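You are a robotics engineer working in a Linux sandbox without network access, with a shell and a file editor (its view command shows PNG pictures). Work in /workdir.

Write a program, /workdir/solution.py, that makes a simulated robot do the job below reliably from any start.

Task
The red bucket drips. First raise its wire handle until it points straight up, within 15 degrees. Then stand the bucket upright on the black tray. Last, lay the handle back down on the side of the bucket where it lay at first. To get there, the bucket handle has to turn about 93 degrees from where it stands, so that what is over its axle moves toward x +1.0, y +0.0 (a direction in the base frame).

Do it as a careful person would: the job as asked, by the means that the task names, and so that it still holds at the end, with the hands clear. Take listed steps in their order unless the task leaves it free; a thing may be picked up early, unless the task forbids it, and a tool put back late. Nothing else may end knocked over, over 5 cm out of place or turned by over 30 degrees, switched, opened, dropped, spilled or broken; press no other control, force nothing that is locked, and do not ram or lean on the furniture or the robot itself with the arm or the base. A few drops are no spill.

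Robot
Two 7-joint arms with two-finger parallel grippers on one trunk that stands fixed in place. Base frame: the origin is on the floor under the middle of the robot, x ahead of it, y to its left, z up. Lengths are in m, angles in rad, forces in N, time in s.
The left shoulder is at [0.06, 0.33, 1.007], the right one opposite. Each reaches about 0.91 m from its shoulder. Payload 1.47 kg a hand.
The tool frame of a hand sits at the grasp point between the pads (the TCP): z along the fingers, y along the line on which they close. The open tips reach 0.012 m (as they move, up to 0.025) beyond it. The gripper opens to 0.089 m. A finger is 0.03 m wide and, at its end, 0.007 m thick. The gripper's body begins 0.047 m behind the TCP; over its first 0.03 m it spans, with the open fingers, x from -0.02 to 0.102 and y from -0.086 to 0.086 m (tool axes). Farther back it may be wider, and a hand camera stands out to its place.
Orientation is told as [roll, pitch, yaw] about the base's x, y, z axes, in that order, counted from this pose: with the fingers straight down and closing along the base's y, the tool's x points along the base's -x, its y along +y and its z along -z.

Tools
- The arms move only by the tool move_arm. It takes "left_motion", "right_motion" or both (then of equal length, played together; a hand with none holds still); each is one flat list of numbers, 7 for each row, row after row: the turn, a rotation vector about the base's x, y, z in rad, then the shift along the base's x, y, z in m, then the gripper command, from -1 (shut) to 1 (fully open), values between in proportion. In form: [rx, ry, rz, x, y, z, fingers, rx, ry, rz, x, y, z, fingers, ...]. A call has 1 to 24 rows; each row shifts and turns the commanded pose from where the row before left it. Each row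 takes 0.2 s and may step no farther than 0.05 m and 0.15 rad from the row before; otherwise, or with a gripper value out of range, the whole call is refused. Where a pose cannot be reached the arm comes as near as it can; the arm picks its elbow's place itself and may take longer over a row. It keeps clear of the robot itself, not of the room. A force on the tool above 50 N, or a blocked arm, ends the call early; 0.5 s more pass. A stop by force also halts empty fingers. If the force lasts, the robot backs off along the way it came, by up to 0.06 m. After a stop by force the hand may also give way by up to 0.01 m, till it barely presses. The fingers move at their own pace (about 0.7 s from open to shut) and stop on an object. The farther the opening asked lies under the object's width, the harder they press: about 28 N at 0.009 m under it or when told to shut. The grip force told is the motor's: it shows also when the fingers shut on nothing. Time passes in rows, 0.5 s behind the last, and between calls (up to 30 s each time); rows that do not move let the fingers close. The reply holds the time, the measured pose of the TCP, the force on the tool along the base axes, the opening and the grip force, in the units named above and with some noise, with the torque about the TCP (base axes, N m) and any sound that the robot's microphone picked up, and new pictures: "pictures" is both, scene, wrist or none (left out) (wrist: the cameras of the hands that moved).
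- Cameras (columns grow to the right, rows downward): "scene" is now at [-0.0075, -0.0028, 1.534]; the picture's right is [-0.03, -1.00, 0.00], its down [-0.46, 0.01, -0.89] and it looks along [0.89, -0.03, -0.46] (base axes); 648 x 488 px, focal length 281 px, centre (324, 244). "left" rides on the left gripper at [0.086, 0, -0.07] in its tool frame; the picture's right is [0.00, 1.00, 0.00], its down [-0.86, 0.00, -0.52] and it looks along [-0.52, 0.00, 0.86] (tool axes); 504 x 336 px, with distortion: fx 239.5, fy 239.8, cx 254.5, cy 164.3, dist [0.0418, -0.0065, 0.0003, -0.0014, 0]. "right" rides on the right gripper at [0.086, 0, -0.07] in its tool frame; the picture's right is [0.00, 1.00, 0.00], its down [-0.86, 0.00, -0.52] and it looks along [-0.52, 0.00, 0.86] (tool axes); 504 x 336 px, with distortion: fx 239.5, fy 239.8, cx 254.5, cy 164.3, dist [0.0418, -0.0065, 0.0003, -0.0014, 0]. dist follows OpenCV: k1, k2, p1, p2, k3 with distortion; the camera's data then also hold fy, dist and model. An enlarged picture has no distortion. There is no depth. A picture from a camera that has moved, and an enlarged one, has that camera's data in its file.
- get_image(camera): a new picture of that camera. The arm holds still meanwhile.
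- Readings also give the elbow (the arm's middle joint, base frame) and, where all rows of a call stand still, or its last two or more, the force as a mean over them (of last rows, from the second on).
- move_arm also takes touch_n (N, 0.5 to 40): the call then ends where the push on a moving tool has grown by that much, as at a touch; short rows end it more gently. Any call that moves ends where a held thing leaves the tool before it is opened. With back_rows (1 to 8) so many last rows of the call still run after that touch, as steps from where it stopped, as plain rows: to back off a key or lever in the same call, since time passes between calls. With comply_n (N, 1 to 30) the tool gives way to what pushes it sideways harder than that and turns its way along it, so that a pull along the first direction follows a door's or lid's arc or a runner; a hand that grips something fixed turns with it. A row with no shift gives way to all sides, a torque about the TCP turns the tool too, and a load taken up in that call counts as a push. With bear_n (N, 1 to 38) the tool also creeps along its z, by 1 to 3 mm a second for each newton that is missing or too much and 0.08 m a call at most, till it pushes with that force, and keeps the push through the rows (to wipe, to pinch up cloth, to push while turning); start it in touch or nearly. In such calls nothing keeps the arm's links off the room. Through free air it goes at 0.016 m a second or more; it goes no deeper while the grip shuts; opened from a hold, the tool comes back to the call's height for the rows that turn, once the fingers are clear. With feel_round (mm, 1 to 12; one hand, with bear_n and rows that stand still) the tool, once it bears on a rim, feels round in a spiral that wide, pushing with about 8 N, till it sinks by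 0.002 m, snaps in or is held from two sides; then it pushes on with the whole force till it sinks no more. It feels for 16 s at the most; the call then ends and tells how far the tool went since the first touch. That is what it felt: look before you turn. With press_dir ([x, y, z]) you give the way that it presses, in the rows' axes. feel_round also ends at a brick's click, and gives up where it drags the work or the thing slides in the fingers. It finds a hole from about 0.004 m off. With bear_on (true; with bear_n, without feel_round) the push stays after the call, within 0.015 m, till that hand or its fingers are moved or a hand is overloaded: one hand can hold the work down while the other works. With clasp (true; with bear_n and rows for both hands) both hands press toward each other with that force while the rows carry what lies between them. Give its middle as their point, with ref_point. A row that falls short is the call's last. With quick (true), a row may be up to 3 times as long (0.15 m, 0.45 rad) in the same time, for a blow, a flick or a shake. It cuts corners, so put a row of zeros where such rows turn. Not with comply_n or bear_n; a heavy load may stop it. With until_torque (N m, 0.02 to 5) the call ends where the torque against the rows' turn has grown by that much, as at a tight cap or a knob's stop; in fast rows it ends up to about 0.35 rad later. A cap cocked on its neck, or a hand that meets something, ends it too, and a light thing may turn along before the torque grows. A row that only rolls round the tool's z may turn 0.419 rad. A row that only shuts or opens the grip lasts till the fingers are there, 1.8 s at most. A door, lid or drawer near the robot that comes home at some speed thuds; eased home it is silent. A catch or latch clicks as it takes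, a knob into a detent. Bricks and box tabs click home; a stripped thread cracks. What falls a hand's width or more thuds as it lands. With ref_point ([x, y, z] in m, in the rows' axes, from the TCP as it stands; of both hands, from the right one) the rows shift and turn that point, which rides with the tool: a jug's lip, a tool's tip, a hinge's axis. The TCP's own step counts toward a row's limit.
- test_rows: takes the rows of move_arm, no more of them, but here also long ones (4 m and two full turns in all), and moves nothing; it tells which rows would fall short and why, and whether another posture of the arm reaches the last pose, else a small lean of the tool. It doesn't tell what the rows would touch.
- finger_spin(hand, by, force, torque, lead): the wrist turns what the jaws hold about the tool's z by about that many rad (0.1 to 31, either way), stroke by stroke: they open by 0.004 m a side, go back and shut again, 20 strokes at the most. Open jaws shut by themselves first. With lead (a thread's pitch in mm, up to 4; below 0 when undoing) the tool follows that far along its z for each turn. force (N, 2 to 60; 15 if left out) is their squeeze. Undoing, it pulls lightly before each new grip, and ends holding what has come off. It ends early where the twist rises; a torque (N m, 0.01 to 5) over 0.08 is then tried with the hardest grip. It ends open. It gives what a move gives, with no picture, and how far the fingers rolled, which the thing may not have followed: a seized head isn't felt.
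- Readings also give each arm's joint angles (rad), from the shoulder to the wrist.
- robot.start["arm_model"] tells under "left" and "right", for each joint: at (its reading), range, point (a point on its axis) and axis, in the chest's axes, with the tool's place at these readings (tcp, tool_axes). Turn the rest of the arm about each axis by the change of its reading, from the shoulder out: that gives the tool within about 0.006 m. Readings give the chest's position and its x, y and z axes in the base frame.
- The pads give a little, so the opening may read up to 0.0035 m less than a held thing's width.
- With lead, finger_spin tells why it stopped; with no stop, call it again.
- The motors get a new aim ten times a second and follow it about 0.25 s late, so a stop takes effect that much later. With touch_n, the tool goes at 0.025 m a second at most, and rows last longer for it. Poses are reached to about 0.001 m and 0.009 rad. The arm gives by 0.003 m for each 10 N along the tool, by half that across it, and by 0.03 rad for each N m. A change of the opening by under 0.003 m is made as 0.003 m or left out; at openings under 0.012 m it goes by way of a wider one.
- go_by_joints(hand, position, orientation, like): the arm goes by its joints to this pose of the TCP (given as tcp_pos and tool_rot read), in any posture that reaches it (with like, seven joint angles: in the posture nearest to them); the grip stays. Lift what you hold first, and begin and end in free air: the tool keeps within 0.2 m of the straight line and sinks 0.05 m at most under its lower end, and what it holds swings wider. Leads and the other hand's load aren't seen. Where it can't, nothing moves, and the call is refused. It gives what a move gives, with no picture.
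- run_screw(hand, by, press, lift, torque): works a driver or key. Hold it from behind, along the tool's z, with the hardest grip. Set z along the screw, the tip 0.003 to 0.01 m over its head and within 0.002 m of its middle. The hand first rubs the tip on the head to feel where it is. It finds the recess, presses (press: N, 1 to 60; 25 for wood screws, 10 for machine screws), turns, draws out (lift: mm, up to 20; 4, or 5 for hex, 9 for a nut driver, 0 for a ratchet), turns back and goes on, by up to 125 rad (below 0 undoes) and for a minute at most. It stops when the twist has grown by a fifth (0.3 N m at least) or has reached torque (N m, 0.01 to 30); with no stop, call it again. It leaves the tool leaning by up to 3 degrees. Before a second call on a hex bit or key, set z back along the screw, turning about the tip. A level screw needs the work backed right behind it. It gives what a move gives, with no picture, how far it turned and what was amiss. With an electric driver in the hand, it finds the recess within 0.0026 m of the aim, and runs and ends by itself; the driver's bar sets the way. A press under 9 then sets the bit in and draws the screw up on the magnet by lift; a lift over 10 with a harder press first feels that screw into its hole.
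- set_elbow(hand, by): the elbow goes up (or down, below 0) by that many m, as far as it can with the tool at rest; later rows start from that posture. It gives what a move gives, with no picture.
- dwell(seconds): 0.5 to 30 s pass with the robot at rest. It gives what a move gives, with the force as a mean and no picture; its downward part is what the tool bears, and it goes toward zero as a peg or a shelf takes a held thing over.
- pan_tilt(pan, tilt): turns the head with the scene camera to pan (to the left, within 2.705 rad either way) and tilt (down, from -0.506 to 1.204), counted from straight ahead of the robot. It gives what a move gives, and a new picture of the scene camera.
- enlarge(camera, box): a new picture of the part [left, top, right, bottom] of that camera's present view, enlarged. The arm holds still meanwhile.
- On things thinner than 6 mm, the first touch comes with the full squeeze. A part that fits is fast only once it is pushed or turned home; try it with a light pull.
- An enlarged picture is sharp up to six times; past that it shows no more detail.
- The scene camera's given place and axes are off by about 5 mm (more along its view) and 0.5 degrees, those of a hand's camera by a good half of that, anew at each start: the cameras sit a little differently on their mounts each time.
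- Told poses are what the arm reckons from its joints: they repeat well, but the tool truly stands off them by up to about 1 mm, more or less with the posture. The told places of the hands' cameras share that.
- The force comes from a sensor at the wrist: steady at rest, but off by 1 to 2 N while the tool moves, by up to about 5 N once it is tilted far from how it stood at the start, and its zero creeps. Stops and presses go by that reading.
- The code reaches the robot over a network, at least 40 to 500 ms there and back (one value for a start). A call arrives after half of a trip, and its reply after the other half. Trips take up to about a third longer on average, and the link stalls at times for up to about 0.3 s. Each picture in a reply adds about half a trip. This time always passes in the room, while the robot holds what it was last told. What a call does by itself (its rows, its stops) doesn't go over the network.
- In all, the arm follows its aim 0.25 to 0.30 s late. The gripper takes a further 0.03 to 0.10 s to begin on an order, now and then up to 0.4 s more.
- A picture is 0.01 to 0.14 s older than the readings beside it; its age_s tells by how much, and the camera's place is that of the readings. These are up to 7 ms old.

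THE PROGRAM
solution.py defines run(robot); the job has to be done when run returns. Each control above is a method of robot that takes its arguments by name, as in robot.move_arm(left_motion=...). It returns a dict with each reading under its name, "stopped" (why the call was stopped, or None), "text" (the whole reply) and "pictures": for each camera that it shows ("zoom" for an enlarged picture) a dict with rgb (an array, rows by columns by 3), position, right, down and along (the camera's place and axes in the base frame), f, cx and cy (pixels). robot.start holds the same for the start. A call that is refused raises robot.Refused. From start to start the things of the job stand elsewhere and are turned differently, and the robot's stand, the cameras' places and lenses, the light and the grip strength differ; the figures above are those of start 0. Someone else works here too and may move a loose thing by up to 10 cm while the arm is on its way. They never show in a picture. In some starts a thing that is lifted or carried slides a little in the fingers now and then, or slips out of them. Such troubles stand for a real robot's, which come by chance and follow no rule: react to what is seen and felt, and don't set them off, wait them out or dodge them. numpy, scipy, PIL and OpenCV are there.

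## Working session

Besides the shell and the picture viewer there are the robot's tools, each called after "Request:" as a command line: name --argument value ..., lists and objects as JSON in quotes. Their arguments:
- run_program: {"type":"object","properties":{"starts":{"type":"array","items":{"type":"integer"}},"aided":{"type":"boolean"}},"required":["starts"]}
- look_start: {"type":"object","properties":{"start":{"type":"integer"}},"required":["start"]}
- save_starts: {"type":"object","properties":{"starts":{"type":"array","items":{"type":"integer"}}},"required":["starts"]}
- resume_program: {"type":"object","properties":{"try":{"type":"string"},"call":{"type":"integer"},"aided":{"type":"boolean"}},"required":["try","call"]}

Start 0 reads:
time_s: 0.0
left_tcp_pos: [0.3272, 0.3293, 1.2298]
left_tool_rot: [-0.007, 0.002, -0.003]
left_ft_force: [0.0, 0.0, 0.0]
left_ft_torque: [0.0, 0.0, 0.0]
left_opening: 0.0888
left_gripper_force: 0.2
left_joint angles: [1.522, -0.897, -0.572, 1.691, -0.536, 2.182, -2.335]
left_elbow: [0.079, 0.5321, 1.2238]
right_tcp_pos: [0.3276, -0.3305, 1.2291]
right_tool_rot: [-0.002, 0.0, -0.005]
right_ft_force: [0.0, 0.0, 0.0]
right_ft_torque: [0.0, 0.0, 0.0]
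right_opening: 0.0888
right_gripper_force: 0.1
right_joint angles: [1.054, -0.7, -0.499, 1.73, -0.351, 2.025, -2.637]
right_elbow: [0.006, -0.4761, 1.2609]
chest position: [-0.0002, -0.0001, 1.007]
chest axes: [[1.0, 0.0, 0.0], [0.0, 1.0, 0.0], [0.0, 0.0, 1.0]]
head pan, tilt: [-0.03, 0.48]
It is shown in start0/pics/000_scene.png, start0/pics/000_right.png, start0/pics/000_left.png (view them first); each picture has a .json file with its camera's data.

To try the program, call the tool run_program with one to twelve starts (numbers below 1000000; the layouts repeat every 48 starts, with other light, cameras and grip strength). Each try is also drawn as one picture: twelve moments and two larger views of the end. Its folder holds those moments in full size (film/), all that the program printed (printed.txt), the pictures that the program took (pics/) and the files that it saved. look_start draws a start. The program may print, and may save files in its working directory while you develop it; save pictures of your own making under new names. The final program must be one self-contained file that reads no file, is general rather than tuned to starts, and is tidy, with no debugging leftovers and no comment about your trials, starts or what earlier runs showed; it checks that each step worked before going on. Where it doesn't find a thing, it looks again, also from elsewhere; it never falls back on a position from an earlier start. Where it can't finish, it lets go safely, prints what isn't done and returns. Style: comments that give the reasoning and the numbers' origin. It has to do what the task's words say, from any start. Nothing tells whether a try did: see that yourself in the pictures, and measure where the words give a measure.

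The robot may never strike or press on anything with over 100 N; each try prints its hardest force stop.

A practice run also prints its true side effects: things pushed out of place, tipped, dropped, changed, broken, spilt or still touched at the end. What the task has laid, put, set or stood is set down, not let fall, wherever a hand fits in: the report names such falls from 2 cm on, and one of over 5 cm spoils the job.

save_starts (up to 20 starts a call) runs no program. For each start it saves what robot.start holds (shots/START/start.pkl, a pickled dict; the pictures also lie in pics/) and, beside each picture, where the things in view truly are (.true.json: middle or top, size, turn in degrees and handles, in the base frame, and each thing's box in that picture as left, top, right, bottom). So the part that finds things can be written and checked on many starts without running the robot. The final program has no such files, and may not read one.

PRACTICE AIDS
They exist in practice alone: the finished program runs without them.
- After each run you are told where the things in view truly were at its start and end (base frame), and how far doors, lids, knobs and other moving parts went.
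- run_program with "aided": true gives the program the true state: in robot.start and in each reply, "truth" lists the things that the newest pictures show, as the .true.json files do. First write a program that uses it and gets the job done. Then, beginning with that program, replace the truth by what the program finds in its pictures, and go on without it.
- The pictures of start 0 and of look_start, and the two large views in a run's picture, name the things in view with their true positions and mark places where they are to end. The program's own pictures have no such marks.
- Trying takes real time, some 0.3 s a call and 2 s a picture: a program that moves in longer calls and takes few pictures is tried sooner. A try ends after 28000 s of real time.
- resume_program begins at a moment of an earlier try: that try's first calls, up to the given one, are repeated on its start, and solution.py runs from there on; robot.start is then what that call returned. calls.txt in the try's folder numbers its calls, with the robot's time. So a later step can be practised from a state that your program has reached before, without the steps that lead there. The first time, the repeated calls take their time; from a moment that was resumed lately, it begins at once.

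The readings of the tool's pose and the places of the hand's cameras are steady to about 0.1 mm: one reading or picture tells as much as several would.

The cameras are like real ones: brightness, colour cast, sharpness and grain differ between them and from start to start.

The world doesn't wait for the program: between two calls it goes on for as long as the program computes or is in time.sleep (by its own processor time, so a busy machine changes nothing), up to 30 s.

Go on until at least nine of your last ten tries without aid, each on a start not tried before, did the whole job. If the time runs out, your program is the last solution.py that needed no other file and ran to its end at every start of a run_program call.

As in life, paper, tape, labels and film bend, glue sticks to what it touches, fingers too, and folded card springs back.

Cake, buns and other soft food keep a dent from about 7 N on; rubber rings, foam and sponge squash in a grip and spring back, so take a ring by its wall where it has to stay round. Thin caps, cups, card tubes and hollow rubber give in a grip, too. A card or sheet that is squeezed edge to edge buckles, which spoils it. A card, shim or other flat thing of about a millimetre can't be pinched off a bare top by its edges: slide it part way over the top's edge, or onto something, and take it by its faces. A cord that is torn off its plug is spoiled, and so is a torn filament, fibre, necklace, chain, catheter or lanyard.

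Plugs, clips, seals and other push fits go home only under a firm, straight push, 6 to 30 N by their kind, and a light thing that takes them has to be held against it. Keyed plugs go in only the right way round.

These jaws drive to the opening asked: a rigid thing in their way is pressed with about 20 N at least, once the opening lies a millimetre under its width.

```bash
cd /workdir; ls -laR . | head -50; cat start0/pics/*.json; nproc; python3 -c "import cv2, scipy, numpy; print(cv2.__version__, scipy.__version__, numpy.__version__)"
```

```text
.:
total 16
drwxr-xr-x  4 agent agent 4096 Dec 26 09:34 .
drwxr-xr-x 22 root  root  4096 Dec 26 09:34 ..
drwxr-xr-x  2 agent agent 4096 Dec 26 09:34 pics
drwxr-xr-x  3 agent agent 4096 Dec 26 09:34 start0

./pics:
total 8
drwxr-xr-x 2 agent agent 4096 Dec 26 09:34 .
drwxr-xr-x 4 agent agent 4096 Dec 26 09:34 ..

./start0:
total 12
drwxr-xr-x 3 agent agent 4096 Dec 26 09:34 .
drwxr-xr-x 4 agent agent 4096 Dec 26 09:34 ..
drwxr-xr-x 2 agent agent 4096 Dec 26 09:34 pics

./start0/pics:
total 996
drwxr-xr-x 2 agent agent   4096 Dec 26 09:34 .
drwxr-xr-x 3 agent agent   4096 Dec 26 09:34 ..
-rw-r--r-- 1 agent agent    275 Jan  1  1970 000_left.json
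-rw-r--r-- 1 agent agent 255134 Jan  1  1970 000_left.png
-rw-r--r-- 1 agent agent    275 Jan  1  1970 000_right.json
-rw-r--r-- 1 agent agent 230666 Jan  1  1970 000_right.png
-rw-r--r-- 1 agent agent    200 Jan  1  1970 000_scene.json
-rw-r--r-- 1 agent agent 506140 Jan  1  1970 000_scene.png
{"position": [0.2409, 0.3303, 1.3009], "right": [0.0033, 1.0, -0.0081], "down": [0.8567, 0.0014, 0.5158], "along": [0.5158, -0.0087, -0.8567], "f": 239.5, "cx": 254.5, "cy": 164.3, "fy": 239.8, "dist": [0.0418, -0.0065, 0.0003, -0.0014, 0], "model": "radial", "age_s": 0.132}{"position": [0.2413, -0.33, 1.2988], "right": [0.0047, 1.0, -0.0022], "down": [0.8563, -0.0029, 0.5164], "along": [0.5164, -0.0043, -0.8563], "f": 239.5, "cx": 254.5, "cy": 164.3, "fy": 239.8, "dist": [0.0418, -0.0065, 0.0003, -0.0014, 0], "model": "radial", "age_s": 0.106}{"position": [-0.0075, -0.0028, 1.534], "right": [-0.0299, -0.9996, 0.0], "down": [-0.4611, 0.0138, -0.8872], "along": [0.8869, -0.0266, -0.4613], "f": 281.3, "cx": 324.0, "cy": 244.0, "age_s": 0.131}2
4.12.0 1.16.1 2.3.5
```

View /workdir/start0/pics/000_scene.png

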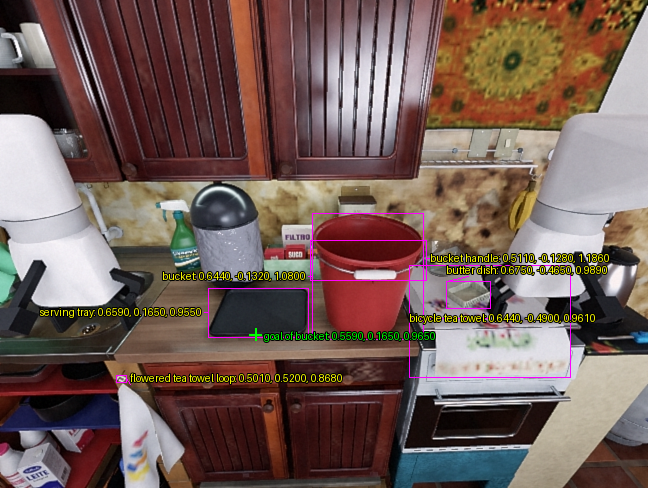

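View /workdir/start0/pics/000_right.png

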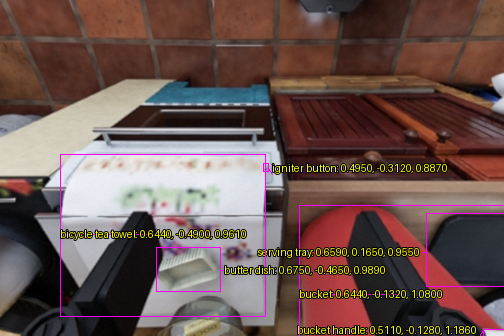

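View /workdir/start0/pics/000_left.png

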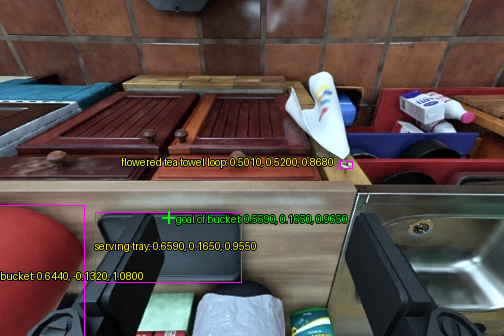

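Request:
save_starts --starts '[0,1,2,3,4,5,6,7,8,9,10,11,12,13,14,15,16,17,18,19]'

```text
shots/0: start.pkl, pics/000_scene.true.json, pics/000_right.true.json, pics/000_left.true.json
shots/1: start.pkl, pics/000_scene.true.json, pics/000_right.true.json, pics/000_left.true.json
shots/2: start.pkl, pics/000_scene.true.json, pics/000_right.true.json, pics/000_left.true.json
shots/3: start.pkl, pics/000_scene.true.json, pics/000_right.true.json, pics/000_left.true.json
shots/4: start.pkl, pics/000_scene.true.json, pics/000_right.true.json, pics/000_left.true.json
shots/5: start.pkl, pics/000_scene.true.json, pics/000_right.true.json, pics/000_left.true.json
shots/6: start.pkl, pics/000_scene.true.json, pics/000_right.true.json, pics/000_left.true.json
shots/7: start.pkl, pics/000_scene.true.json, pics/000_right.true.json, pics/000_left.true.json
shots/8: start.pkl, pics/000_scene.true.json, pics/000_right.true.json, pics/000_left.true.json
shots/9: start.pkl, pics/000_scene.true.json, pics/000_right.true.json, pics/000_left.true.json
shots/10: start.pkl, pics/000_scene.true.json, pics/000_right.true.json, pics/000_left.true.json
shots/11: start.pkl, pics/000_scene.true.json, pics/000_right.true.json, pics/000_left.true.json
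shots/12: start.pkl, pics/000_scene.true.json, pics/000_right.true.json, pics/000_left.true.json
shots/13: start.pkl, pics/000_scene.true.json, pics/000_right.true.json, pics/000_left.true.json
shots/14: start.pkl, pics/000_scene.true.json, pics/000_right.true.json, pics/000_left.true.json
shots/15: start.pkl, pics/000_scene.true.json, pics/000_right.true.json, pics/000_left.true.json
shots/16: start.pkl, pics/000_scene.true.json, pics/000_right.true.json, pics/000_left.true.json
shots/17: start.pkl, pics/000_scene.true.json, pics/000_right.true.json, pics/000_left.true.json
shots/18: start.pkl, pics/000_scene.true.json, pics/000_right.true.json, pics/000_left.true.json
shots/19: start.pkl, pics/000_scene.true.json, pics/000_right.true.json, pics/000_left.true.json
```

Request:
save_starts --starts '[20,21,22,23,24,25,26,27,28,29,30,31,32,33,34,35,36,37,38,39]'

```text
shots/20: start.pkl, pics/000_scene.true.json, pics/000_right.true.json, pics/000_left.true.json
shots/21: start.pkl, pics/000_scene.true.json, pics/000_right.true.json, pics/000_left.true.json
shots/22: start.pkl, pics/000_scene.true.json, pics/000_right.true.json, pics/000_left.true.json
shots/23: start.pkl, pics/000_scene.true.json, pics/000_right.true.json, pics/000_left.true.json
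shots/24: start.pkl, pics/000_scene.true.json, pics/000_right.true.json, pics/000_left.true.json
shots/25: start.pkl, pics/000_scene.true.json, pics/000_right.true.json, pics/000_left.true.json
shots/26: start.pkl, pics/000_scene.true.json, pics/000_right.true.json, pics/000_left.true.json
shots/27: start.pkl, pics/000_scene.true.json, pics/000_right.true.json, pics/000_left.true.json
shots/28: start.pkl, pics/000_scene.true.json, pics/000_right.true.json, pics/000_left.true.json
shots/29: start.pkl, pics/000_scene.true.json, pics/000_right.true.json, pics/000_left.true.json
shots/30: start.pkl, pics/000_scene.true.json, pics/000_right.true.json, pics/000_left.true.json
shots/31: start.pkl, pics/000_scene.true.json, pics/000_right.true.json, pics/000_left.true.json
shots/32: start.pkl, pics/000_scene.true.json, pics/000_right.true.json, pics/000_left.true.json
shots/33: start.pkl, pics/000_scene.true.json, pics/000_right.true.json, pics/000_left.true.json
shots/34: start.pkl, pics/000_scene.true.json, pics/000_right.true.json, pics/000_left.true.json
shots/35: start.pkl, pics/000_scene.true.json, pics/000_right.true.json, pics/000_left.true.json
shots/36: start.pkl, pics/000_scene.true.json, pics/000_right.true.json, pics/000_left.true.json
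shots/37: start.pkl, pics/000_scene.true.json, pics/000_right.true.json, pics/000_left.true.json
shots/38: start.pkl, pics/000_scene.true.json, pics/000_right.true.json, pics/000_left.true.json
shots/39: start.pkl, pics/000_scene.true.json, pics/000_right.true.json, pics/000_left.true.json
```

```bash
cd /workdir; ls shots/0 shots/0/pics; cat shots/0/pics/000_scene.true.json; python3 -c "
import pickle
s=pickle.load(open('shots/0/start.pkl','rb'))
for k,v in s.items():
    if k=='pictures':
        for c,p in v.items(): print(c,{a:(b if a!='rgb' else b.shape) for a,b in p.items()})
    else: print(k,repr(v))
"
```

```text
shots/0:
pics
start.pkl

shots/0/pics:
000_left.json
000_left.png
000_left.true.json
000_right.json
000_right.png
000_right.true.json
000_scene.json
000_scene.png
000_scene.true.json
{"time_s": 0.0, "things": [{"name": "bucket handle", "centre": [0.511, -0.128, 1.186], "handles": [[0.498, -0.128, 1.185]], "moves": "turns", "axis": [-0.03, -1.0, 0.0], "pivot": [0.644, -0.132, 1.193], "now": 93.0, "shut_open": [93.0, -93.0], "box": [310, 240, 426, 280]}, {"name": "bucket", "centre": [0.644, -0.132, 1.08], "size": [0.28, 0.276, 0.265], "yaw": -92.0, "tilt": 0, "foot_top_z": [0.948, 1.213], "box": [312, 213, 423, 339]}, {"name": "serving tray", "centre": [0.659, 0.165, 0.955], "size": [0.27, 0.2, 0.014], "yaw": -90.0, "tilt": 0, "foot_top_z": [0.948, 0.962], "box": [208, 288, 308, 337]}, {"name": "igniter button", "centre": [0.495, -0.312, 0.887], "handles": [[0.491, -0.312, 0.888]], "moves": "slides", "axis": [0.98, 0.0, -0.2], "now": -0.0, "shut_open": [0.0, 0.004]}, {"name": "flowered tea towel loop", "centre": [0.501, 0.52, 0.868], "size": [0.028, 0.004, 0.03], "yaw": -90.0, "tilt": 1, "foot_top_z": [0.853, 0.883], "box": [116, 375, 126, 382]}, {"name":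 "bicycle tea towel", "centre": [0.644, -0.49, 0.961], "corners": [[0.853, -0.665, 0.977], [0.855, -0.309, 0.977], [0.487, -0.312, 0.869], [0.487, -0.669, 0.867]], "top_z": 0.98, "own_corners": [[0.487, -0.312, 0.869], [0.487, -0.669, 0.867], [0.853, -0.665, 0.977], [0.855, -0.309, 0.977]], "lies_open": 0.85, "box": [409, 265, 570, 377]}, {"name": "butter dish", "centre": [0.675, -0.465, 0.989], "size": [0.115, 0.07, 0.024], "yaw": -65.0, "tilt": 0, "foot_top_z": [0.977, 1.001], "box": [446, 281, 490, 308]}]}stopped None
text 'time_s: 0.0\nleft_tcp_pos: [0.3272, 0.3293, 1.2298]\nleft_tool_rot: [-0.007, 0.002, -0.003]\nleft_ft_force: [0.0, 0.0, 0.0]\nleft_ft_torque: [0.0, 0.0, 0.0]\nleft_opening: 0.0888\nleft_gripper_force: 0.2\nleft_joint angles: [1.522, -0.897, -0.572, 1.691, -0.536, 2.182, -2.335]\nleft_elbow: [0.079, 0.5321, 1.2238]\nright_tcp_pos: [0.3276, -0.3305, 1.2291]\nright_tool_rot: [-0.002, 0.0, -0.005]\nright_ft_force: [0.0, 0.0, 0.0]\nright_ft_torque: [0.0, 0.0, 0.0]\nright_opening: 0.0888\nright_gripper_force: 0.1\nright_joint angles: [1.054, -0.7, -0.499, 1.73, -0.351, 2.025, -2.637]\nright_elbow: [0.006, -0.4761, 1.2609]\nchest position: [-0.0002, -0.0001, 1.007]\nchest axes: [[1.0, 0.0, 0.0], [0.0, 1.0, 0.0], [0.0, 0.0, 1.0]]\nhead pan, tilt: [-0.03, 0.48]'
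time_s 0.0
left_tcp_pos [0.3272, 0.3293, 1.2298]
left_tool_rot [-0.007, 0.002, -0.003]
left_ft_force [0.0, 0.0, 0.0]
left_ft_torque [0.0, 0.0, 0.0]
left_opening 0.0888
left_gripper_force 0.2
left_joint angles [1.522, -0.897, -0.572, 1.691, -0.536, 2.182, -2.335]
left_elbow [0.079, 0.5321, 1.2238]
right_tcp_pos [0.3276, -0.3305, 1.2291]
right_tool_rot [-0.002, 0.0, -0.005]
right_ft_force [0.0, 0.0, 0.0]
right_ft_torque [0.0, 0.0, 0.0]
right_opening 0.0888
right_gripper_force 0.1
right_joint angles [1.054, -0.7, -0.499, 1.73, -0.351, 2.025, -2.637]
right_elbow [0.006, -0.4761, 1.2609]
chest position [-0.0002, -0.0001, 1.007]
chest axes [[1.0, 0.0, 0.0], [0.0, 1.0, 0.0], [0.0, 0.0, 1.0]]
head pan, tilt [-0.03, 0.48]
scene {'position': array([-0.0075, -0.0028,  1.534 ]), 'right': array([-0.0299, -0.9996,  0.    ]), 'down': array([-0.4611,  0.0138, -0.8872]), 'along': array([ 0.8869, -0.0266, -0.4613]), 'f': 281.3, 'cx': 324.0, 'cy': 244.0, 'age_s': 0.131, 'rgb': (488, 648, 3)}
right {'position': array([ 0.2413, -0.33  ,  1.2988]), 'right': array([ 0.0047,  1.    , -0.0022]), 'down': array([ 0.8563, -0.0029,  0.5164]), 'along': array([ 0.5164, -0.0043, -0.8563]), 'f': 239.5, 'cx': 254.5, 'cy': 164.3, 'fy': 239.8, 'dist': array([ 0.0418, -0.0065,  0.0003, -0.0014,  0.    ]), 'model': 'radial', 'age_s': 0.106, 'rgb': (336, 504, 3)}
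left {'position': array([0.2409, 0.3303, 1.3009]), 'right': array([ 0.0033,  1.    , -0.0081]), 'down': array([0.8567, 0.0014, 0.5158]), 'along': array([ 0.5158, -0.0087, -0.8567]), 'f': 239.5, 'cx': 254.5, 'cy': 164.3, 'fy': 239.8, 'dist': array([ 0.0418, -0.0065,  0.0003, -0.0014,  0.    ]), 'model': 'radial', 'age_s': 0.132, 'rgb': (336, 504, 3)}
arm_model {'left': {'at': [1.52228, -0.8964, -0.57194, 1.69157, -0.53617, 2.18114, -2.33612], 'range': [[-3.05433, 3.05433], [-2.02458, 2.05949], [-3.05433, 3.05433], [-0.05236, 3.15905], [-3.05433, 3.05433], [-1.65806, 3.10669], [-3.05433, 3.05433]], 'point': [[0.06, 0.33, 0.0], [0.06, 0.33, 0.0], [0.0489, 0.5586, 0.183], [0.0786, 0.5324, 0.2175], [0.275, 0.3862, 0.4692], [0.275, 0.3862, 0.4692], [0.3273, 0.3305, 0.3725]], 'axis': [[0.0, 0.0, -1.0], [0.9988, 0.0485, 0.0], [0.0379, -0.7801, -0.6245], [0.8235, 0.3784, -0.4227], [-0.5665, 0.5886, -0.5768], [0.7235, 0.6903, -0.0063], [0.0015, 0.0075, 1.0]], 'slides': [False, False, False, False, False, False, False], 'tcp': [0.3271, 0.3294, 0.2227], 'tool_axes': [[-1.0, 0.0034, 0.0015], [0.0034, 1.0, -0.0075], [-0.0015, -0.0075, -1.0]]}, 'right': {'at': [1.05348, -0.6997, -0.49899, 1.72997, -0.35099, 2.02476, -2.63702], 'range': [[-3.05433, 3.05433], [-2.02458, 2.05949], [-3.05433, 3.05433], [-0.05236, 3.15905], [-3.05433, 3.05433], [-1.65806, 3.10669], [-3.05433, 3.05433]], 'point': [[0.06, -0.33, 0.0], [0.06, -0.33, 0.0], [-0.0333, -0.494, 0.2241], [0.006, -0.4758, 0.2538], [0.261, -0.3666, 0.469], [0.261, -0.3666, 0.469], [0.3277, -0.3303, 0.3719]], 'axis': [[0.0, 0.0, 1.0], [-0.8691, 0.4946, 0.0], [-0.3185, -0.5598, 0.765], [-0.5821, 0.7524, 0.3082], [0.7891, 0.4315, 0.4371], [-0.4792, 0.8777, -0.0011], [-0.0008, -0.0017, -1.0]], 'slides': [False, False, False, False, False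, False, False], 'tcp': [0.3276, -0.3306, 0.2221], 'tool_axes': [[-1.0, 0.0049, 0.0008], [0.0049, 1.0, -0.0017], [-0.0008, -0.0017, -1.0]]}}
```

Request:
save_starts --starts '[40,41,42,43,44,45,46,47,48,49,50,51,52,53,54,55,56,57,58,59]'

```text
shots/40: start.pkl, pics/000_scene.true.json, pics/000_right.true.json, pics/000_left.true.json
shots/41: start.pkl, pics/000_scene.true.json, pics/000_right.true.json, pics/000_left.true.json
shots/42: start.pkl, pics/000_scene.true.json, pics/000_right.true.json, pics/000_left.true.json
shots/43: start.pkl, pics/000_scene.true.json, pics/000_right.true.json, pics/000_left.true.json
shots/44: start.pkl, pics/000_scene.true.json, pics/000_right.true.json, pics/000_left.true.json
shots/45: start.pkl, pics/000_scene.true.json, pics/000_right.true.json, pics/000_left.true.json
shots/46: start.pkl, pics/000_scene.true.json, pics/000_right.true.json, pics/000_left.true.json
shots/47: start.pkl, pics/000_scene.true.json, pics/000_right.true.json, pics/000_left.true.json
shots/48: start.pkl, pics/000_scene.true.json, pics/000_right.true.json, pics/000_left.true.json
shots/49: start.pkl, pics/000_scene.true.json, pics/000_right.true.json, pics/000_left.true.json
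shots/50: start.pkl, pics/000_scene.true.json, pics/000_right.true.json, pics/000_left.true.json
shots/51: start.pkl, pics/000_scene.true.json, pics/000_right.true.json, pics/000_left.true.json
shots/52: start.pkl, pics/000_scene.true.json, pics/000_right.true.json, pics/000_left.true.json
shots/53: start.pkl, pics/000_scene.true.json, pics/000_right.true.json, pics/000_left.true.json
shots/54: start.pkl, pics/000_scene.true.json, pics/000_right.true.json, pics/000_left.true.json
shots/55: start.pkl, pics/000_scene.true.json, pics/000_right.true.json, pics/000_left.true.json
shots/56: start.pkl, pics/000_scene.true.json, pics/000_right.true.json, pics/000_left.true.json
shots/57: start.pkl, pics/000_scene.true.json, pics/000_right.true.json, pics/000_left.true.json
shots/58: start.pkl, pics/000_scene.true.json, pics/000_right.true.json, pics/000_left.true.json
shots/59: start.pkl, pics/000_scene.true.json, pics/000_right.true.json, pics/000_left.true.json
```

```bash
cd /workdir; cat > tab.py <<'E'
import pickle, json, glob
for i in range(60):
    s=pickle.load(open(f'shots/{i}/start.pkl','rb'))
    t=json.load(open(f'shots/{i}/pics/000_scene.true.json'))['things']
    d={x['name']:x for x in t}
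    b=d.get('bucket');h=d.get('bucket handle');tr=d.get('serving tray')
    print(i,'B',b['centre'],b['size'],b['yaw'],b['foot_top_z'],'H',h['handles'][0],h['pivot'][2],h['now'],'T',tr['centre'],tr['size'],tr['yaw'],s['head pan, tilt'],s['chest position'],[k for k in d if k not in('bucket','bucket handle','serving tray','igniter button','flowered tea towel loop','bicycle tea towel','butter dish')])
E
python3 tab.py
```

```text
0 B [0.644, -0.132, 1.08] [0.28, 0.276, 0.265] -92.0 [0.948, 1.213] H [0.498, -0.128, 1.185] 1.193 93.0 T [0.659, 0.165, 0.955] [0.27, 0.2, 0.014] -90.0 [-0.03, 0.48] [-0.0002, -0.0001, 1.007] []
1 B [0.68, -0.15, 1.08] [0.28, 0.276, 0.265] -90.0 [0.948, 1.213] H [0.534, -0.15, 1.185] 1.193 93.0 T [0.681, 0.19, 0.955] [0.27, 0.2, 0.014] -88.0 [0.077, 0.517] [0.0, -0.0001, 1.007] []
2 B [0.68, -0.15, 1.08] [0.28, 0.276, 0.265] -90.0 [0.948, 1.213] H [0.534, -0.15, 1.185] 1.193 93.0 T [0.665, 0.266, 0.955] [0.27, 0.2, 0.014] -105.0 [0.028, 0.442] [0.0001, 0.0, 1.007] []
3 B [0.63, -0.2, 1.08] [0.28, 0.276, 0.265] -90.0 [0.948, 1.213] H [0.484, -0.2, 1.185] 1.193 93.0 T [0.614, 0.232, 0.955] [0.27, 0.2, 0.014] -95.0 [-0.068, 0.682] [-0.0001, 0.0001, 1.0072] []
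4 B [0.68, -0.1, 1.08] [0.28, 0.276, 0.265] -90.0 [0.948, 1.213] H [0.534, -0.1, 1.185] 1.193 93.0 T [0.66, 0.257, 0.955] [0.27, 0.2, 0.014] 101.0 [-0.033, 0.503] [0.0001, -0.0001, 1.0069] []
5 B [0.63, -0.2, 1.08] [0.28, 0.276, 0.265] -90.0 [0.948, 1.213] H [0.484, -0.2, 1.185] 1.193 93.0 T [0.621, 0.165, 0.955] [0.27, 0.2, 0.014] 81.0 [-0.021, 0.599] [0.0, -0.0002, 1.0069] []
6 B [0.68, -0.15, 1.08] [0.28, 0.276, 0.265] -90.0 [0.948, 1.213] H [0.534, -0.15, 1.185] 1.193 93.0 T [0.662, 0.282, 0.955] [0.27, 0.2, 0.014] -91.0 [0.044, 0.552] [-0.0, -0.0001, 1.0071] []
7 B [0.63, -0.2, 1.08] [0.28, 0.276, 0.265] -90.0 [0.948, 1.213] H [0.484, -0.2, 1.185] 1.193 93.0 T [0.615, 0.182, 0.955] [0.27, 0.2, 0.014] -94.0 [-0.103, 0.606] [-0.0001, -0.0001, 1.0071] []
8 B [0.63, -0.15, 1.08] [0.28, 0.276, 0.265] -90.0 [0.948, 1.213] H [0.484, -0.15, 1.185] 1.193 93.0 T [0.615, 0.171, 0.955] [0.27, 0.2, 0.014] 99.0 [0.042, 0.62] [-0.0, 0.0, 1.007] []
9 B [0.63, -0.15, 1.08] [0.28, 0.276, 0.265] -90.0 [0.948, 1.213] H [0.484, -0.15, 1.185] 1.193 93.0 T [0.642, 0.147, 0.955] [0.27, 0.2, 0.014] -89.0 [0.028, 0.658] [-0.0, 0.0, 1.0071] []
10 B [0.53, -0.15, 1.08] [0.28, 0.276, 0.265] -90.0 [0.948, 1.213] H [0.384, -0.15, 1.185] 1.193 93.0 T [0.522, 0.161, 0.955] [0.27, 0.2, 0.014] 83.0 [-0.002, 0.564] [0.0, 0.0001, 1.0072] ['counter bin lid', 'cooker lid']
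11 B [0.63, -0.15, 1.08] [0.28, 0.276, 0.265] -90.0 [0.948, 1.213] H [0.484, -0.15, 1.185] 1.193 93.0 T [0.605, 0.18, 0.955] [0.27, 0.2, 0.014] 75.0 [-0.113, 0.667] [0.0001, 0.0002, 1.007] []
12 B [0.68, -0.1, 1.08] [0.28, 0.276, 0.265] -90.0 [0.948, 1.213] H [0.534, -0.1, 1.185] 1.193 93.0 T [0.636, 0.191, 0.955] [0.27, 0.2, 0.014] -88.0 [0.18, 0.442] [-0.0001, -0.0, 1.0071] []
13 B [0.68, -0.2, 1.08] [0.28, 0.276, 0.265] -90.0 [0.948, 1.213] H [0.534, -0.2, 1.185] 1.193 93.0 T [0.641, 0.118, 0.955] [0.27, 0.2, 0.014] -98.0 [-0.105, 0.611] [0.0, -0.0001, 1.007] []
14 B [0.63, -0.1, 1.08] [0.28, 0.276, 0.265] -90.0 [0.948, 1.213] H [0.484, -0.1, 1.185] 1.193 93.0 T [0.592, 0.221, 0.955] [0.27, 0.2, 0.014] -82.0 [0.131, 0.553] [-0.0, 0.0001, 1.0072] []
15 B [0.63, -0.2, 1.08] [0.28, 0.276, 0.265] -90.0 [0.948, 1.213] H [0.484, -0.2, 1.185] 1.193 93.0 T [0.596, 0.126, 0.955] [0.27, 0.2, 0.014] -87.0 [-0.072, 0.478] [-0.0001, 0.0001, 1.0069] []
16 B [0.63, -0.1, 1.08] [0.28, 0.276, 0.265] -90.0 [0.948, 1.213] H [0.484, -0.1, 1.185] 1.193 93.0 T [0.607, 0.26, 0.955] [0.27, 0.2, 0.014] 78.0 [0.106, 0.501] [-0.0002, 0.0001, 1.0069] []
17 B [0.626, -0.089, 1.08] [0.28, 0.276, 0.265] -77.0 [0.948, 1.213] H [0.484, -0.121, 1.185] 1.193 93.0 T [0.59, 0.322, 0.955] [0.27, 0.2, 0.014] -88.0 [0.08, 0.642] [0.0001, -0.0001, 1.007] []
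18 B [0.63, -0.15, 1.08] [0.28, 0.276, 0.265] -90.0 [0.948, 1.213] H [0.484, -0.15, 1.185] 1.193 93.0 T [0.603, 0.214, 0.955] [0.27, 0.2, 0.014] -83.0 [0.052, 0.579] [-0.0001, -0.0, 1.0069] []
19 B [0.615, -0.158, 1.08] [0.28, 0.276, 0.265] -91.0 [0.948, 1.213] H [0.469, -0.156, 1.185] 1.193 93.0 T [0.659, 0.165, 0.955] [0.27, 0.2, 0.014] -90.0 [-0.166, 0.548] [0.0001, -0.0, 1.0069] []
20 B [0.63, -0.15, 1.08] [0.28, 0.276, 0.265] -90.0 [0.948, 1.213] H [0.484, -0.15, 1.185] 1.193 93.0 T [0.63, 0.308, 0.955] [0.27, 0.2, 0.014] -96.0 [0.129, 0.524] [0.0001, -0.0001, 1.007] []
21 B [0.63, -0.1, 1.08] [0.28, 0.276, 0.265] -90.0 [0.948, 1.213] H [0.484, -0.1, 1.185] 1.193 93.0 T [0.604, 0.284, 0.955] [0.27, 0.2, 0.014] -106.0 [0.04, 0.6] [0.0002, 0.0001, 1.007] []
22 B [0.68, -0.15, 1.08] [0.28, 0.276, 0.265] -90.0 [0.948, 1.213] H [0.534, -0.15, 1.185] 1.193 93.0 T [0.663, 0.234, 0.955] [0.27, 0.2, 0.014] -105.0 [-0.047, 0.623] [-0.0001, 0.0, 1.0069] []
23 B [0.617, -0.112, 1.08] [0.28, 0.276, 0.265] -96.0 [0.948, 1.213] H [0.472, -0.096, 1.185] 1.193 93.0 T [0.621, 0.209, 0.955] [0.27, 0.2, 0.014] -85.0 [0.024, 0.648] [-0.0001, -0.0002, 1.007] []
24 B [0.68, -0.15, 1.08] [0.28, 0.276, 0.265] -90.0 [0.948, 1.213] H [0.534, -0.15, 1.185] 1.193 93.0 T [0.657, 0.255, 0.955] [0.27, 0.2, 0.014] 99.0 [-0.086, 0.621] [0.0001, -0.0, 1.0069] []
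25 B [0.68, -0.1, 1.08] [0.28, 0.276, 0.265] -90.0 [0.948, 1.213] H [0.534, -0.1, 1.185] 1.193 93.0 T [0.642, 0.267, 0.955] [0.27, 0.2, 0.014] -93.0 [-0.075, 0.545] [0.0001, -0.0001, 1.0068] []
26 B [0.68, -0.1, 1.08] [0.28, 0.276, 0.265] -90.0 [0.948, 1.213] H [0.534, -0.1, 1.185] 1.193 93.0 T [0.668, 0.354, 0.955] [0.27, 0.2, 0.014] 84.0 [0.148, 0.593] [0.0, 0.0, 1.007] []
27 B [0.68, -0.2, 1.08] [0.28, 0.276, 0.265] -90.0 [0.948, 1.213] H [0.534, -0.2, 1.185] 1.193 93.0 T [0.644, 0.097, 0.955] [0.27, 0.2, 0.014] -94.0 [-0.086, 0.585] [-0.0001, -0.0001, 1.0071] []
28 B [0.68, -0.2, 1.08] [0.28, 0.276, 0.265] -90.0 [0.948, 1.213] H [0.534, -0.2, 1.185] 1.193 93.0 T [0.65, 0.25, 0.955] [0.27, 0.2, 0.014] -90.0 [0.023, 0.654] [-0.0001, 0.0001, 1.0072] []
29 B [0.629, -0.093, 1.08] [0.28, 0.276, 0.265] -88.0 [0.948, 1.213] H [0.483, -0.098, 1.185] 1.193 93.0 T [0.659, 0.215, 0.955] [0.27, 0.2, 0.014] -90.0 [0.04, 0.496] [-0.0001, 0.0002, 1.0072] []
30 B [0.68, -0.1, 1.08] [0.28, 0.276, 0.265] -90.0 [0.948, 1.213] H [0.534, -0.1, 1.185] 1.193 93.0 T [0.679, 0.196, 0.955] [0.27, 0.2, 0.014] -88.0 [-0.065, 0.426] [0.0001, -0.0001, 1.0068] []
31 B [0.63, -0.1, 1.08] [0.28, 0.276, 0.265] -90.0 [0.948, 1.213] H [0.484, -0.1, 1.185] 1.193 93.0 T [0.608, 0.325, 0.955] [0.27, 0.2, 0.014] -71.0 [0.171, 0.653] [-0.0001, -0.0, 1.0071] []
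32 B [0.68, -0.15, 1.08] [0.28, 0.276, 0.265] -90.0 [0.948, 1.213] H [0.534, -0.15, 1.185] 1.193 93.0 T [0.671, 0.252, 0.955] [0.27, 0.2, 0.014] -86.0 [-0.045, 0.508] [-0.0001, -0.0, 1.0069] []
33 B [0.68, -0.15, 1.08] [0.28, 0.276, 0.265] -90.0 [0.948, 1.213] H [0.534, -0.15, 1.185] 1.193 93.0 T [0.643, 0.204, 0.955] [0.27, 0.2, 0.014] -94.0 [0.044, 0.531] [-0.0, 0.0001, 1.007] []
34 B [0.63, -0.2, 1.08] [0.28, 0.276, 0.265] -90.0 [0.948, 1.213] H [0.484, -0.2, 1.185] 1.193 93.0 T [0.6, 0.112, 0.955] [0.27, 0.2, 0.014] -81.0 [-0.216, 0.62] [-0.0001, 0.0001, 1.0069] []
35 B [0.68, -0.2, 1.08] [0.28, 0.276, 0.265] -90.0 [0.948, 1.213] H [0.534, -0.2, 1.185] 1.193 93.0 T [0.669, 0.193, 0.955] [0.27, 0.2, 0.014] -102.0 [0.017, 0.494] [-0.0002, 0.0001, 1.0069] []
36 B [0.687, -0.204, 1.08] [0.28, 0.276, 0.265] -92.0 [0.948, 1.213] H [0.541, -0.198, 1.185] 1.193 93.0 T [0.709, 0.115, 0.955] [0.27, 0.2, 0.014] -90.0 [-0.145, 0.393] [-0.0001, 0.0001, 1.007] []
37 B [0.58, -0.1, 1.08] [0.28, 0.276, 0.265] -90.0 [0.948, 1.213] H [0.434, -0.1, 1.185] 1.193 93.0 T [0.585, 0.251, 0.955] [0.27, 0.2, 0.014] -92.0 [-0.089, 0.709] [-0.0001, -0.0001, 1.007] ['counter bin lid', 'cooker lid']
38 B [0.63, -0.1, 1.08] [0.28, 0.276, 0.265] -90.0 [0.948, 1.213] H [0.484, -0.1, 1.185] 1.193 93.0 T [0.601, 0.27, 0.955] [0.27, 0.2, 0.014] 84.0 [0.154, 0.693] [0.0, -0.0001, 1.007] []
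39 B [0.68, -0.15, 1.08] [0.28, 0.276, 0.265] -90.0 [0.948, 1.213] H [0.534, -0.15, 1.185] 1.193 93.0 T [0.653, 0.209, 0.955] [0.27, 0.2, 0.014] 75.0 [-0.087, 0.637] [0.0001, -0.0001, 1.0072] []
40 B [0.63, -0.2, 1.08] [0.28, 0.276, 0.265] -90.0 [0.948, 1.213] H [0.484, -0.2, 1.185] 1.193 93.0 T [0.602, 0.158, 0.955] [0.27, 0.2, 0.014] -85.0 [-0.216, 0.653] [-0.0, 0.0002, 1.007] []
41 B [0.68, -0.2, 1.08] [0.28, 0.276, 0.265] -90.0 [0.948, 1.213] H [0.534, -0.2, 1.185] 1.193 93.0 T [0.677, 0.177, 0.955] [0.27, 0.2, 0.014] -83.0 [-0.017, 0.548] [0.0001, 0.0, 1.007] []
42 B [0.68, -0.2, 1.08] [0.28, 0.276, 0.265] -90.0 [0.948, 1.213] H [0.534, -0.2, 1.185] 1.193 93.0 T [0.646, 0.204, 0.955] [0.27, 0.2, 0.014] -86.0 [-0.028, 0.555] [0.0, -0.0001, 1.0072] []
43 B [0.68, -0.15, 1.08] [0.28, 0.276, 0.265] -90.0 [0.948, 1.213] H [0.534, -0.15, 1.185] 1.193 93.0 T [0.668, 0.279, 0.955] [0.27, 0.2, 0.014] -88.0 [0.009, 0.611] [-0.0, -0.0, 1.0073] []
44 B [0.68, -0.15, 1.08] [0.28, 0.276, 0.265] -90.0 [0.948, 1.213] H [0.534, -0.15, 1.185] 1.193 93.0 T [0.661, 0.157, 0.955] [0.27, 0.2, 0.014] -87.0 [-0.108, 0.531] [0.0, -0.0, 1.0071] []
45 B [0.63, -0.15, 1.08] [0.28, 0.276, 0.265] -90.0 [0.948, 1.213] H [0.484, -0.15, 1.185] 1.193 93.0 T [0.627, 0.227, 0.955] [0.27, 0.2, 0.014] 97.0 [0.017, 0.66] [0.0, -0.0, 1.007] []
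46 B [0.63, -0.2, 1.08] [0.28, 0.276, 0.265] -90.0 [0.948, 1.213] H [0.484, -0.2, 1.185] 1.193 93.0 T [0.618, 0.216, 0.955] [0.27, 0.2, 0.014] -82.0 [-0.11, 0.606] [0.0, -0.0001, 1.007] []
47 B [0.63, -0.2, 1.08] [0.28, 0.276, 0.265] -90.0 [0.948, 1.213] H [0.484, -0.2, 1.185] 1.193 93.0 T [0.592, 0.132, 0.955] [0.27, 0.2, 0.014] 87.0 [-0.019, 0.695] [-0.0002, -0.0001, 1.0071] []
48 B [0.644, -0.132, 1.08] [0.28, 0.276, 0.265] -92.0 [0.948, 1.213] H [0.498, -0.128, 1.185] 1.193 93.0 T [0.659, 0.165, 0.955] [0.27, 0.2, 0.014] -90.0 [0.016, 0.677] [0.0001, -0.0, 1.0067] []
49 B [0.68, -0.15, 1.08] [0.28, 0.276, 0.265] -90.0 [0.948, 1.213] H [0.534, -0.15, 1.185] 1.193 93.0 T [0.681, 0.19, 0.955] [0.27, 0.2, 0.014] -88.0 [0.056, 0.635] [-0.0001, 0.0, 1.0069] []
50 B [0.68, -0.15, 1.08] [0.28, 0.276, 0.265] -90.0 [0.948, 1.213] H [0.534, -0.15, 1.185] 1.193 93.0 T [0.665, 0.266, 0.955] [0.27, 0.2, 0.014] -105.0 [0.122, 0.665] [-0.0001, -0.0, 1.007] []
51 B [0.63, -0.2, 1.08] [0.28, 0.276, 0.265] -90.0 [0.948, 1.213] H [0.484, -0.2, 1.185] 1.193 93.0 T [0.614, 0.232, 0.955] [0.27, 0.2, 0.014] -95.0 [0.04, 0.667] [0.0001, 0.0001, 1.007] []
52 B [0.68, -0.1, 1.08] [0.28, 0.276, 0.265] -90.0 [0.948, 1.213] H [0.534, -0.1, 1.185] 1.193 93.0 T [0.66, 0.257, 0.955] [0.27, 0.2, 0.014] 101.0 [0.028, 0.6] [0.0001, 0.0001, 1.0072] []
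53 B [0.63, -0.2, 1.08] [0.28, 0.276, 0.265] -90.0 [0.948, 1.213] H [0.484, -0.2, 1.185] 1.193 93.0 T [0.621, 0.165, 0.955] [0.27, 0.2, 0.014] 81.0 [-0.108, 0.456] [0.0002, -0.0, 1.0068] []
54 B [0.68, -0.15, 1.08] [0.28, 0.276, 0.265] -90.0 [0.948, 1.213] H [0.534, -0.15, 1.185] 1.193 93.0 T [0.662, 0.282, 0.955] [0.27, 0.2, 0.014] -91.0 [-0.087, 0.56] [0.0, -0.0, 1.007] []
55 B [0.63, -0.2, 1.08] [0.28, 0.276, 0.265] -90.0 [0.948, 1.213] H [0.484, -0.2, 1.185] 1.193 93.0 T [0.615, 0.182, 0.955] [0.27, 0.2, 0.014] -94.0 [0.058, 0.562] [0.0, 0.0, 1.007] []
56 B [0.63, -0.15, 1.08] [0.28, 0.276, 0.265] -90.0 [0.948, 1.213] H [0.484, -0.15, 1.185] 1.193 93.0 T [0.615, 0.171, 0.955] [0.27, 0.2, 0.014] 99.0 [-0.115, 0.578] [0.0, 0.0001, 1.007] []
57 B [0.63, -0.15, 1.08] [0.28, 0.276, 0.265] -90.0 [0.948, 1.213] H [0.484, -0.15, 1.185] 1.193 93.0 T [0.642, 0.147, 0.955] [0.27, 0.2, 0.014] -89.0 [-0.173, 0.552] [-0.0, 0.0001, 1.0068] []
58 B [0.53, -0.15, 1.08] [0.28, 0.276, 0.265] -90.0 [0.948, 1.213] H [0.384, -0.15, 1.185] 1.193 93.0 T [0.522, 0.161, 0.955] [0.27, 0.2, 0.014] 83.0 [-0.066, 0.733] [0.0001, -0.0001, 1.007] ['counter bin lid', 'cooker lid']
59 B [0.63, -0.15, 1.08] [0.28, 0.276, 0.265] -90.0 [0.948, 1.213] H [0.484, -0.15, 1.185] 1.193 93.0 T [0.605, 0.18, 0.955] [0.27, 0.2, 0.014] 75.0 [-0.129, 0.48] [-0.0, 0.0001, 1.007] []
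```

```bash
cd /workdir; mkdir -p v; cat > mont.py <<'E'
import pickle, sys, numpy as np, cv2
ids=[int(a) for a in sys.argv[2:]]
ims=[]
for i in ids:
    s=pickle.load(open(f'shots/{i}/start.pkl','rb'))
    im=s['pictures']['scene']['rgb'][:,:,::-1].copy()
    cv2.putText(im,str(i),(10,30),0,1,(0,255,255),2)
    ims.append(cv2.resize(im,(648,488)))
while len(ims)%3: ims.append(ims[0]*0)
cv2.imwrite(sys.argv[1],np.vstack([np.hstack(ims[k:k+3]) for k in range(0,len(ims),3)]))
E
python3 mont.py v/m1.png 1 2 3 10 17 20 26 31 36
python3 -c "
import pickle,cv2
s=pickle.load(open('shots/0/start.pkl','rb'))
im=s['pictures']['scene']['rgb'][:,:,::-1]
cv2.imwrite('v/z0.png',cv2.resize(im[130:370,170:470],None,fx=4,fy=4,interpolation=cv2.INTER_CUBIC))
"; cat shots/10/pics/000_scene.true.json
```

```text
{"time_s": 0.0, "things": [{"name": "bucket handle", "centre": [0.397, -0.15, 1.186], "handles": [[0.384, -0.15, 1.185]], "moves": "turns", "axis": [0.0, -1.0, 0.0], "pivot": [0.53, -0.15, 1.193], "now": 93.0, "shut_open": [93.0, -93.0], "box": [326, 237, 484, 297]}, {"name": "bucket", "centre": [0.53, -0.15, 1.08], "size": [0.28, 0.276, 0.265], "yaw": -90.0, "tilt": 0, "foot_top_z": [0.948, 1.213], "box": [329, 197, 482, 364]}, {"name": "serving tray", "centre": [0.522, 0.161, 0.955], "size": [0.27, 0.2, 0.014], "yaw": 83.0, "tilt": 0, "foot_top_z": [0.948, 0.962], "box": [182, 293, 317, 371]}, {"name": "igniter button", "centre": [0.395, -0.312, 0.887], "handles": [[0.391, -0.312, 0.888]], "moves": "slides", "axis": [0.98, 0.0, -0.2], "now": -0.0, "shut_open": [0.0, 0.004], "box": [469, 391, 475, 399]}, {"name": "butter dish", "centre": [0.575, -0.465, 0.989], "size": [0.115, 0.07, 0.024], "yaw": -65.0, "tilt": 0, "foot_top_z": [0.977, 1.001], "box": [490, 282, 548, 320]}, {"name":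 "bicycle tea towel", "centre": [0.544, -0.49, 0.961], "corners": [[0.753, -0.665, 0.977], [0.755, -0.309, 0.977], [0.387, -0.312, 0.869], [0.387, -0.669, 0.867]], "top_z": 0.98, "own_corners": [[0.387, -0.312, 0.869], [0.387, -0.669, 0.867], [0.753, -0.665, 0.977], [0.755, -0.309, 0.977]], "lies_open": 0.85, "box": [454, 260, 648, 408]}, {"name": "counter bin lid", "centre": [0.707, 0.295, 1.238], "handles": [[0.644, 0.295, 1.192]], "moves": "turns", "axis": [0.0, 1.0, 0.0], "pivot": [0.76, 0.295, 1.186], "now": -0.0, "shut_open": [0.0, 80.0], "box": [162, 152, 250, 214]}, {"name": "flowered tea towel loop", "centre": [0.401, 0.52, 0.868], "size": [0.028, 0.004, 0.03], "yaw": -90.0, "tilt": 1, "foot_top_z": [0.853, 0.883], "box": [76, 395, 88, 403]}, {"name": "cooker lid", "centre": [0.625, -0.496, 0.974], "handles": [[0.442, -0.666, 0.973]], "moves": "turns", "axis": [0.0, 1.0, 0.0], "pivot": [0.816, -0.496, 0.974], "now": -0.0, "shut_open": [0.0, 91.0], "box": [446, 249, 648, 352]}]}
```

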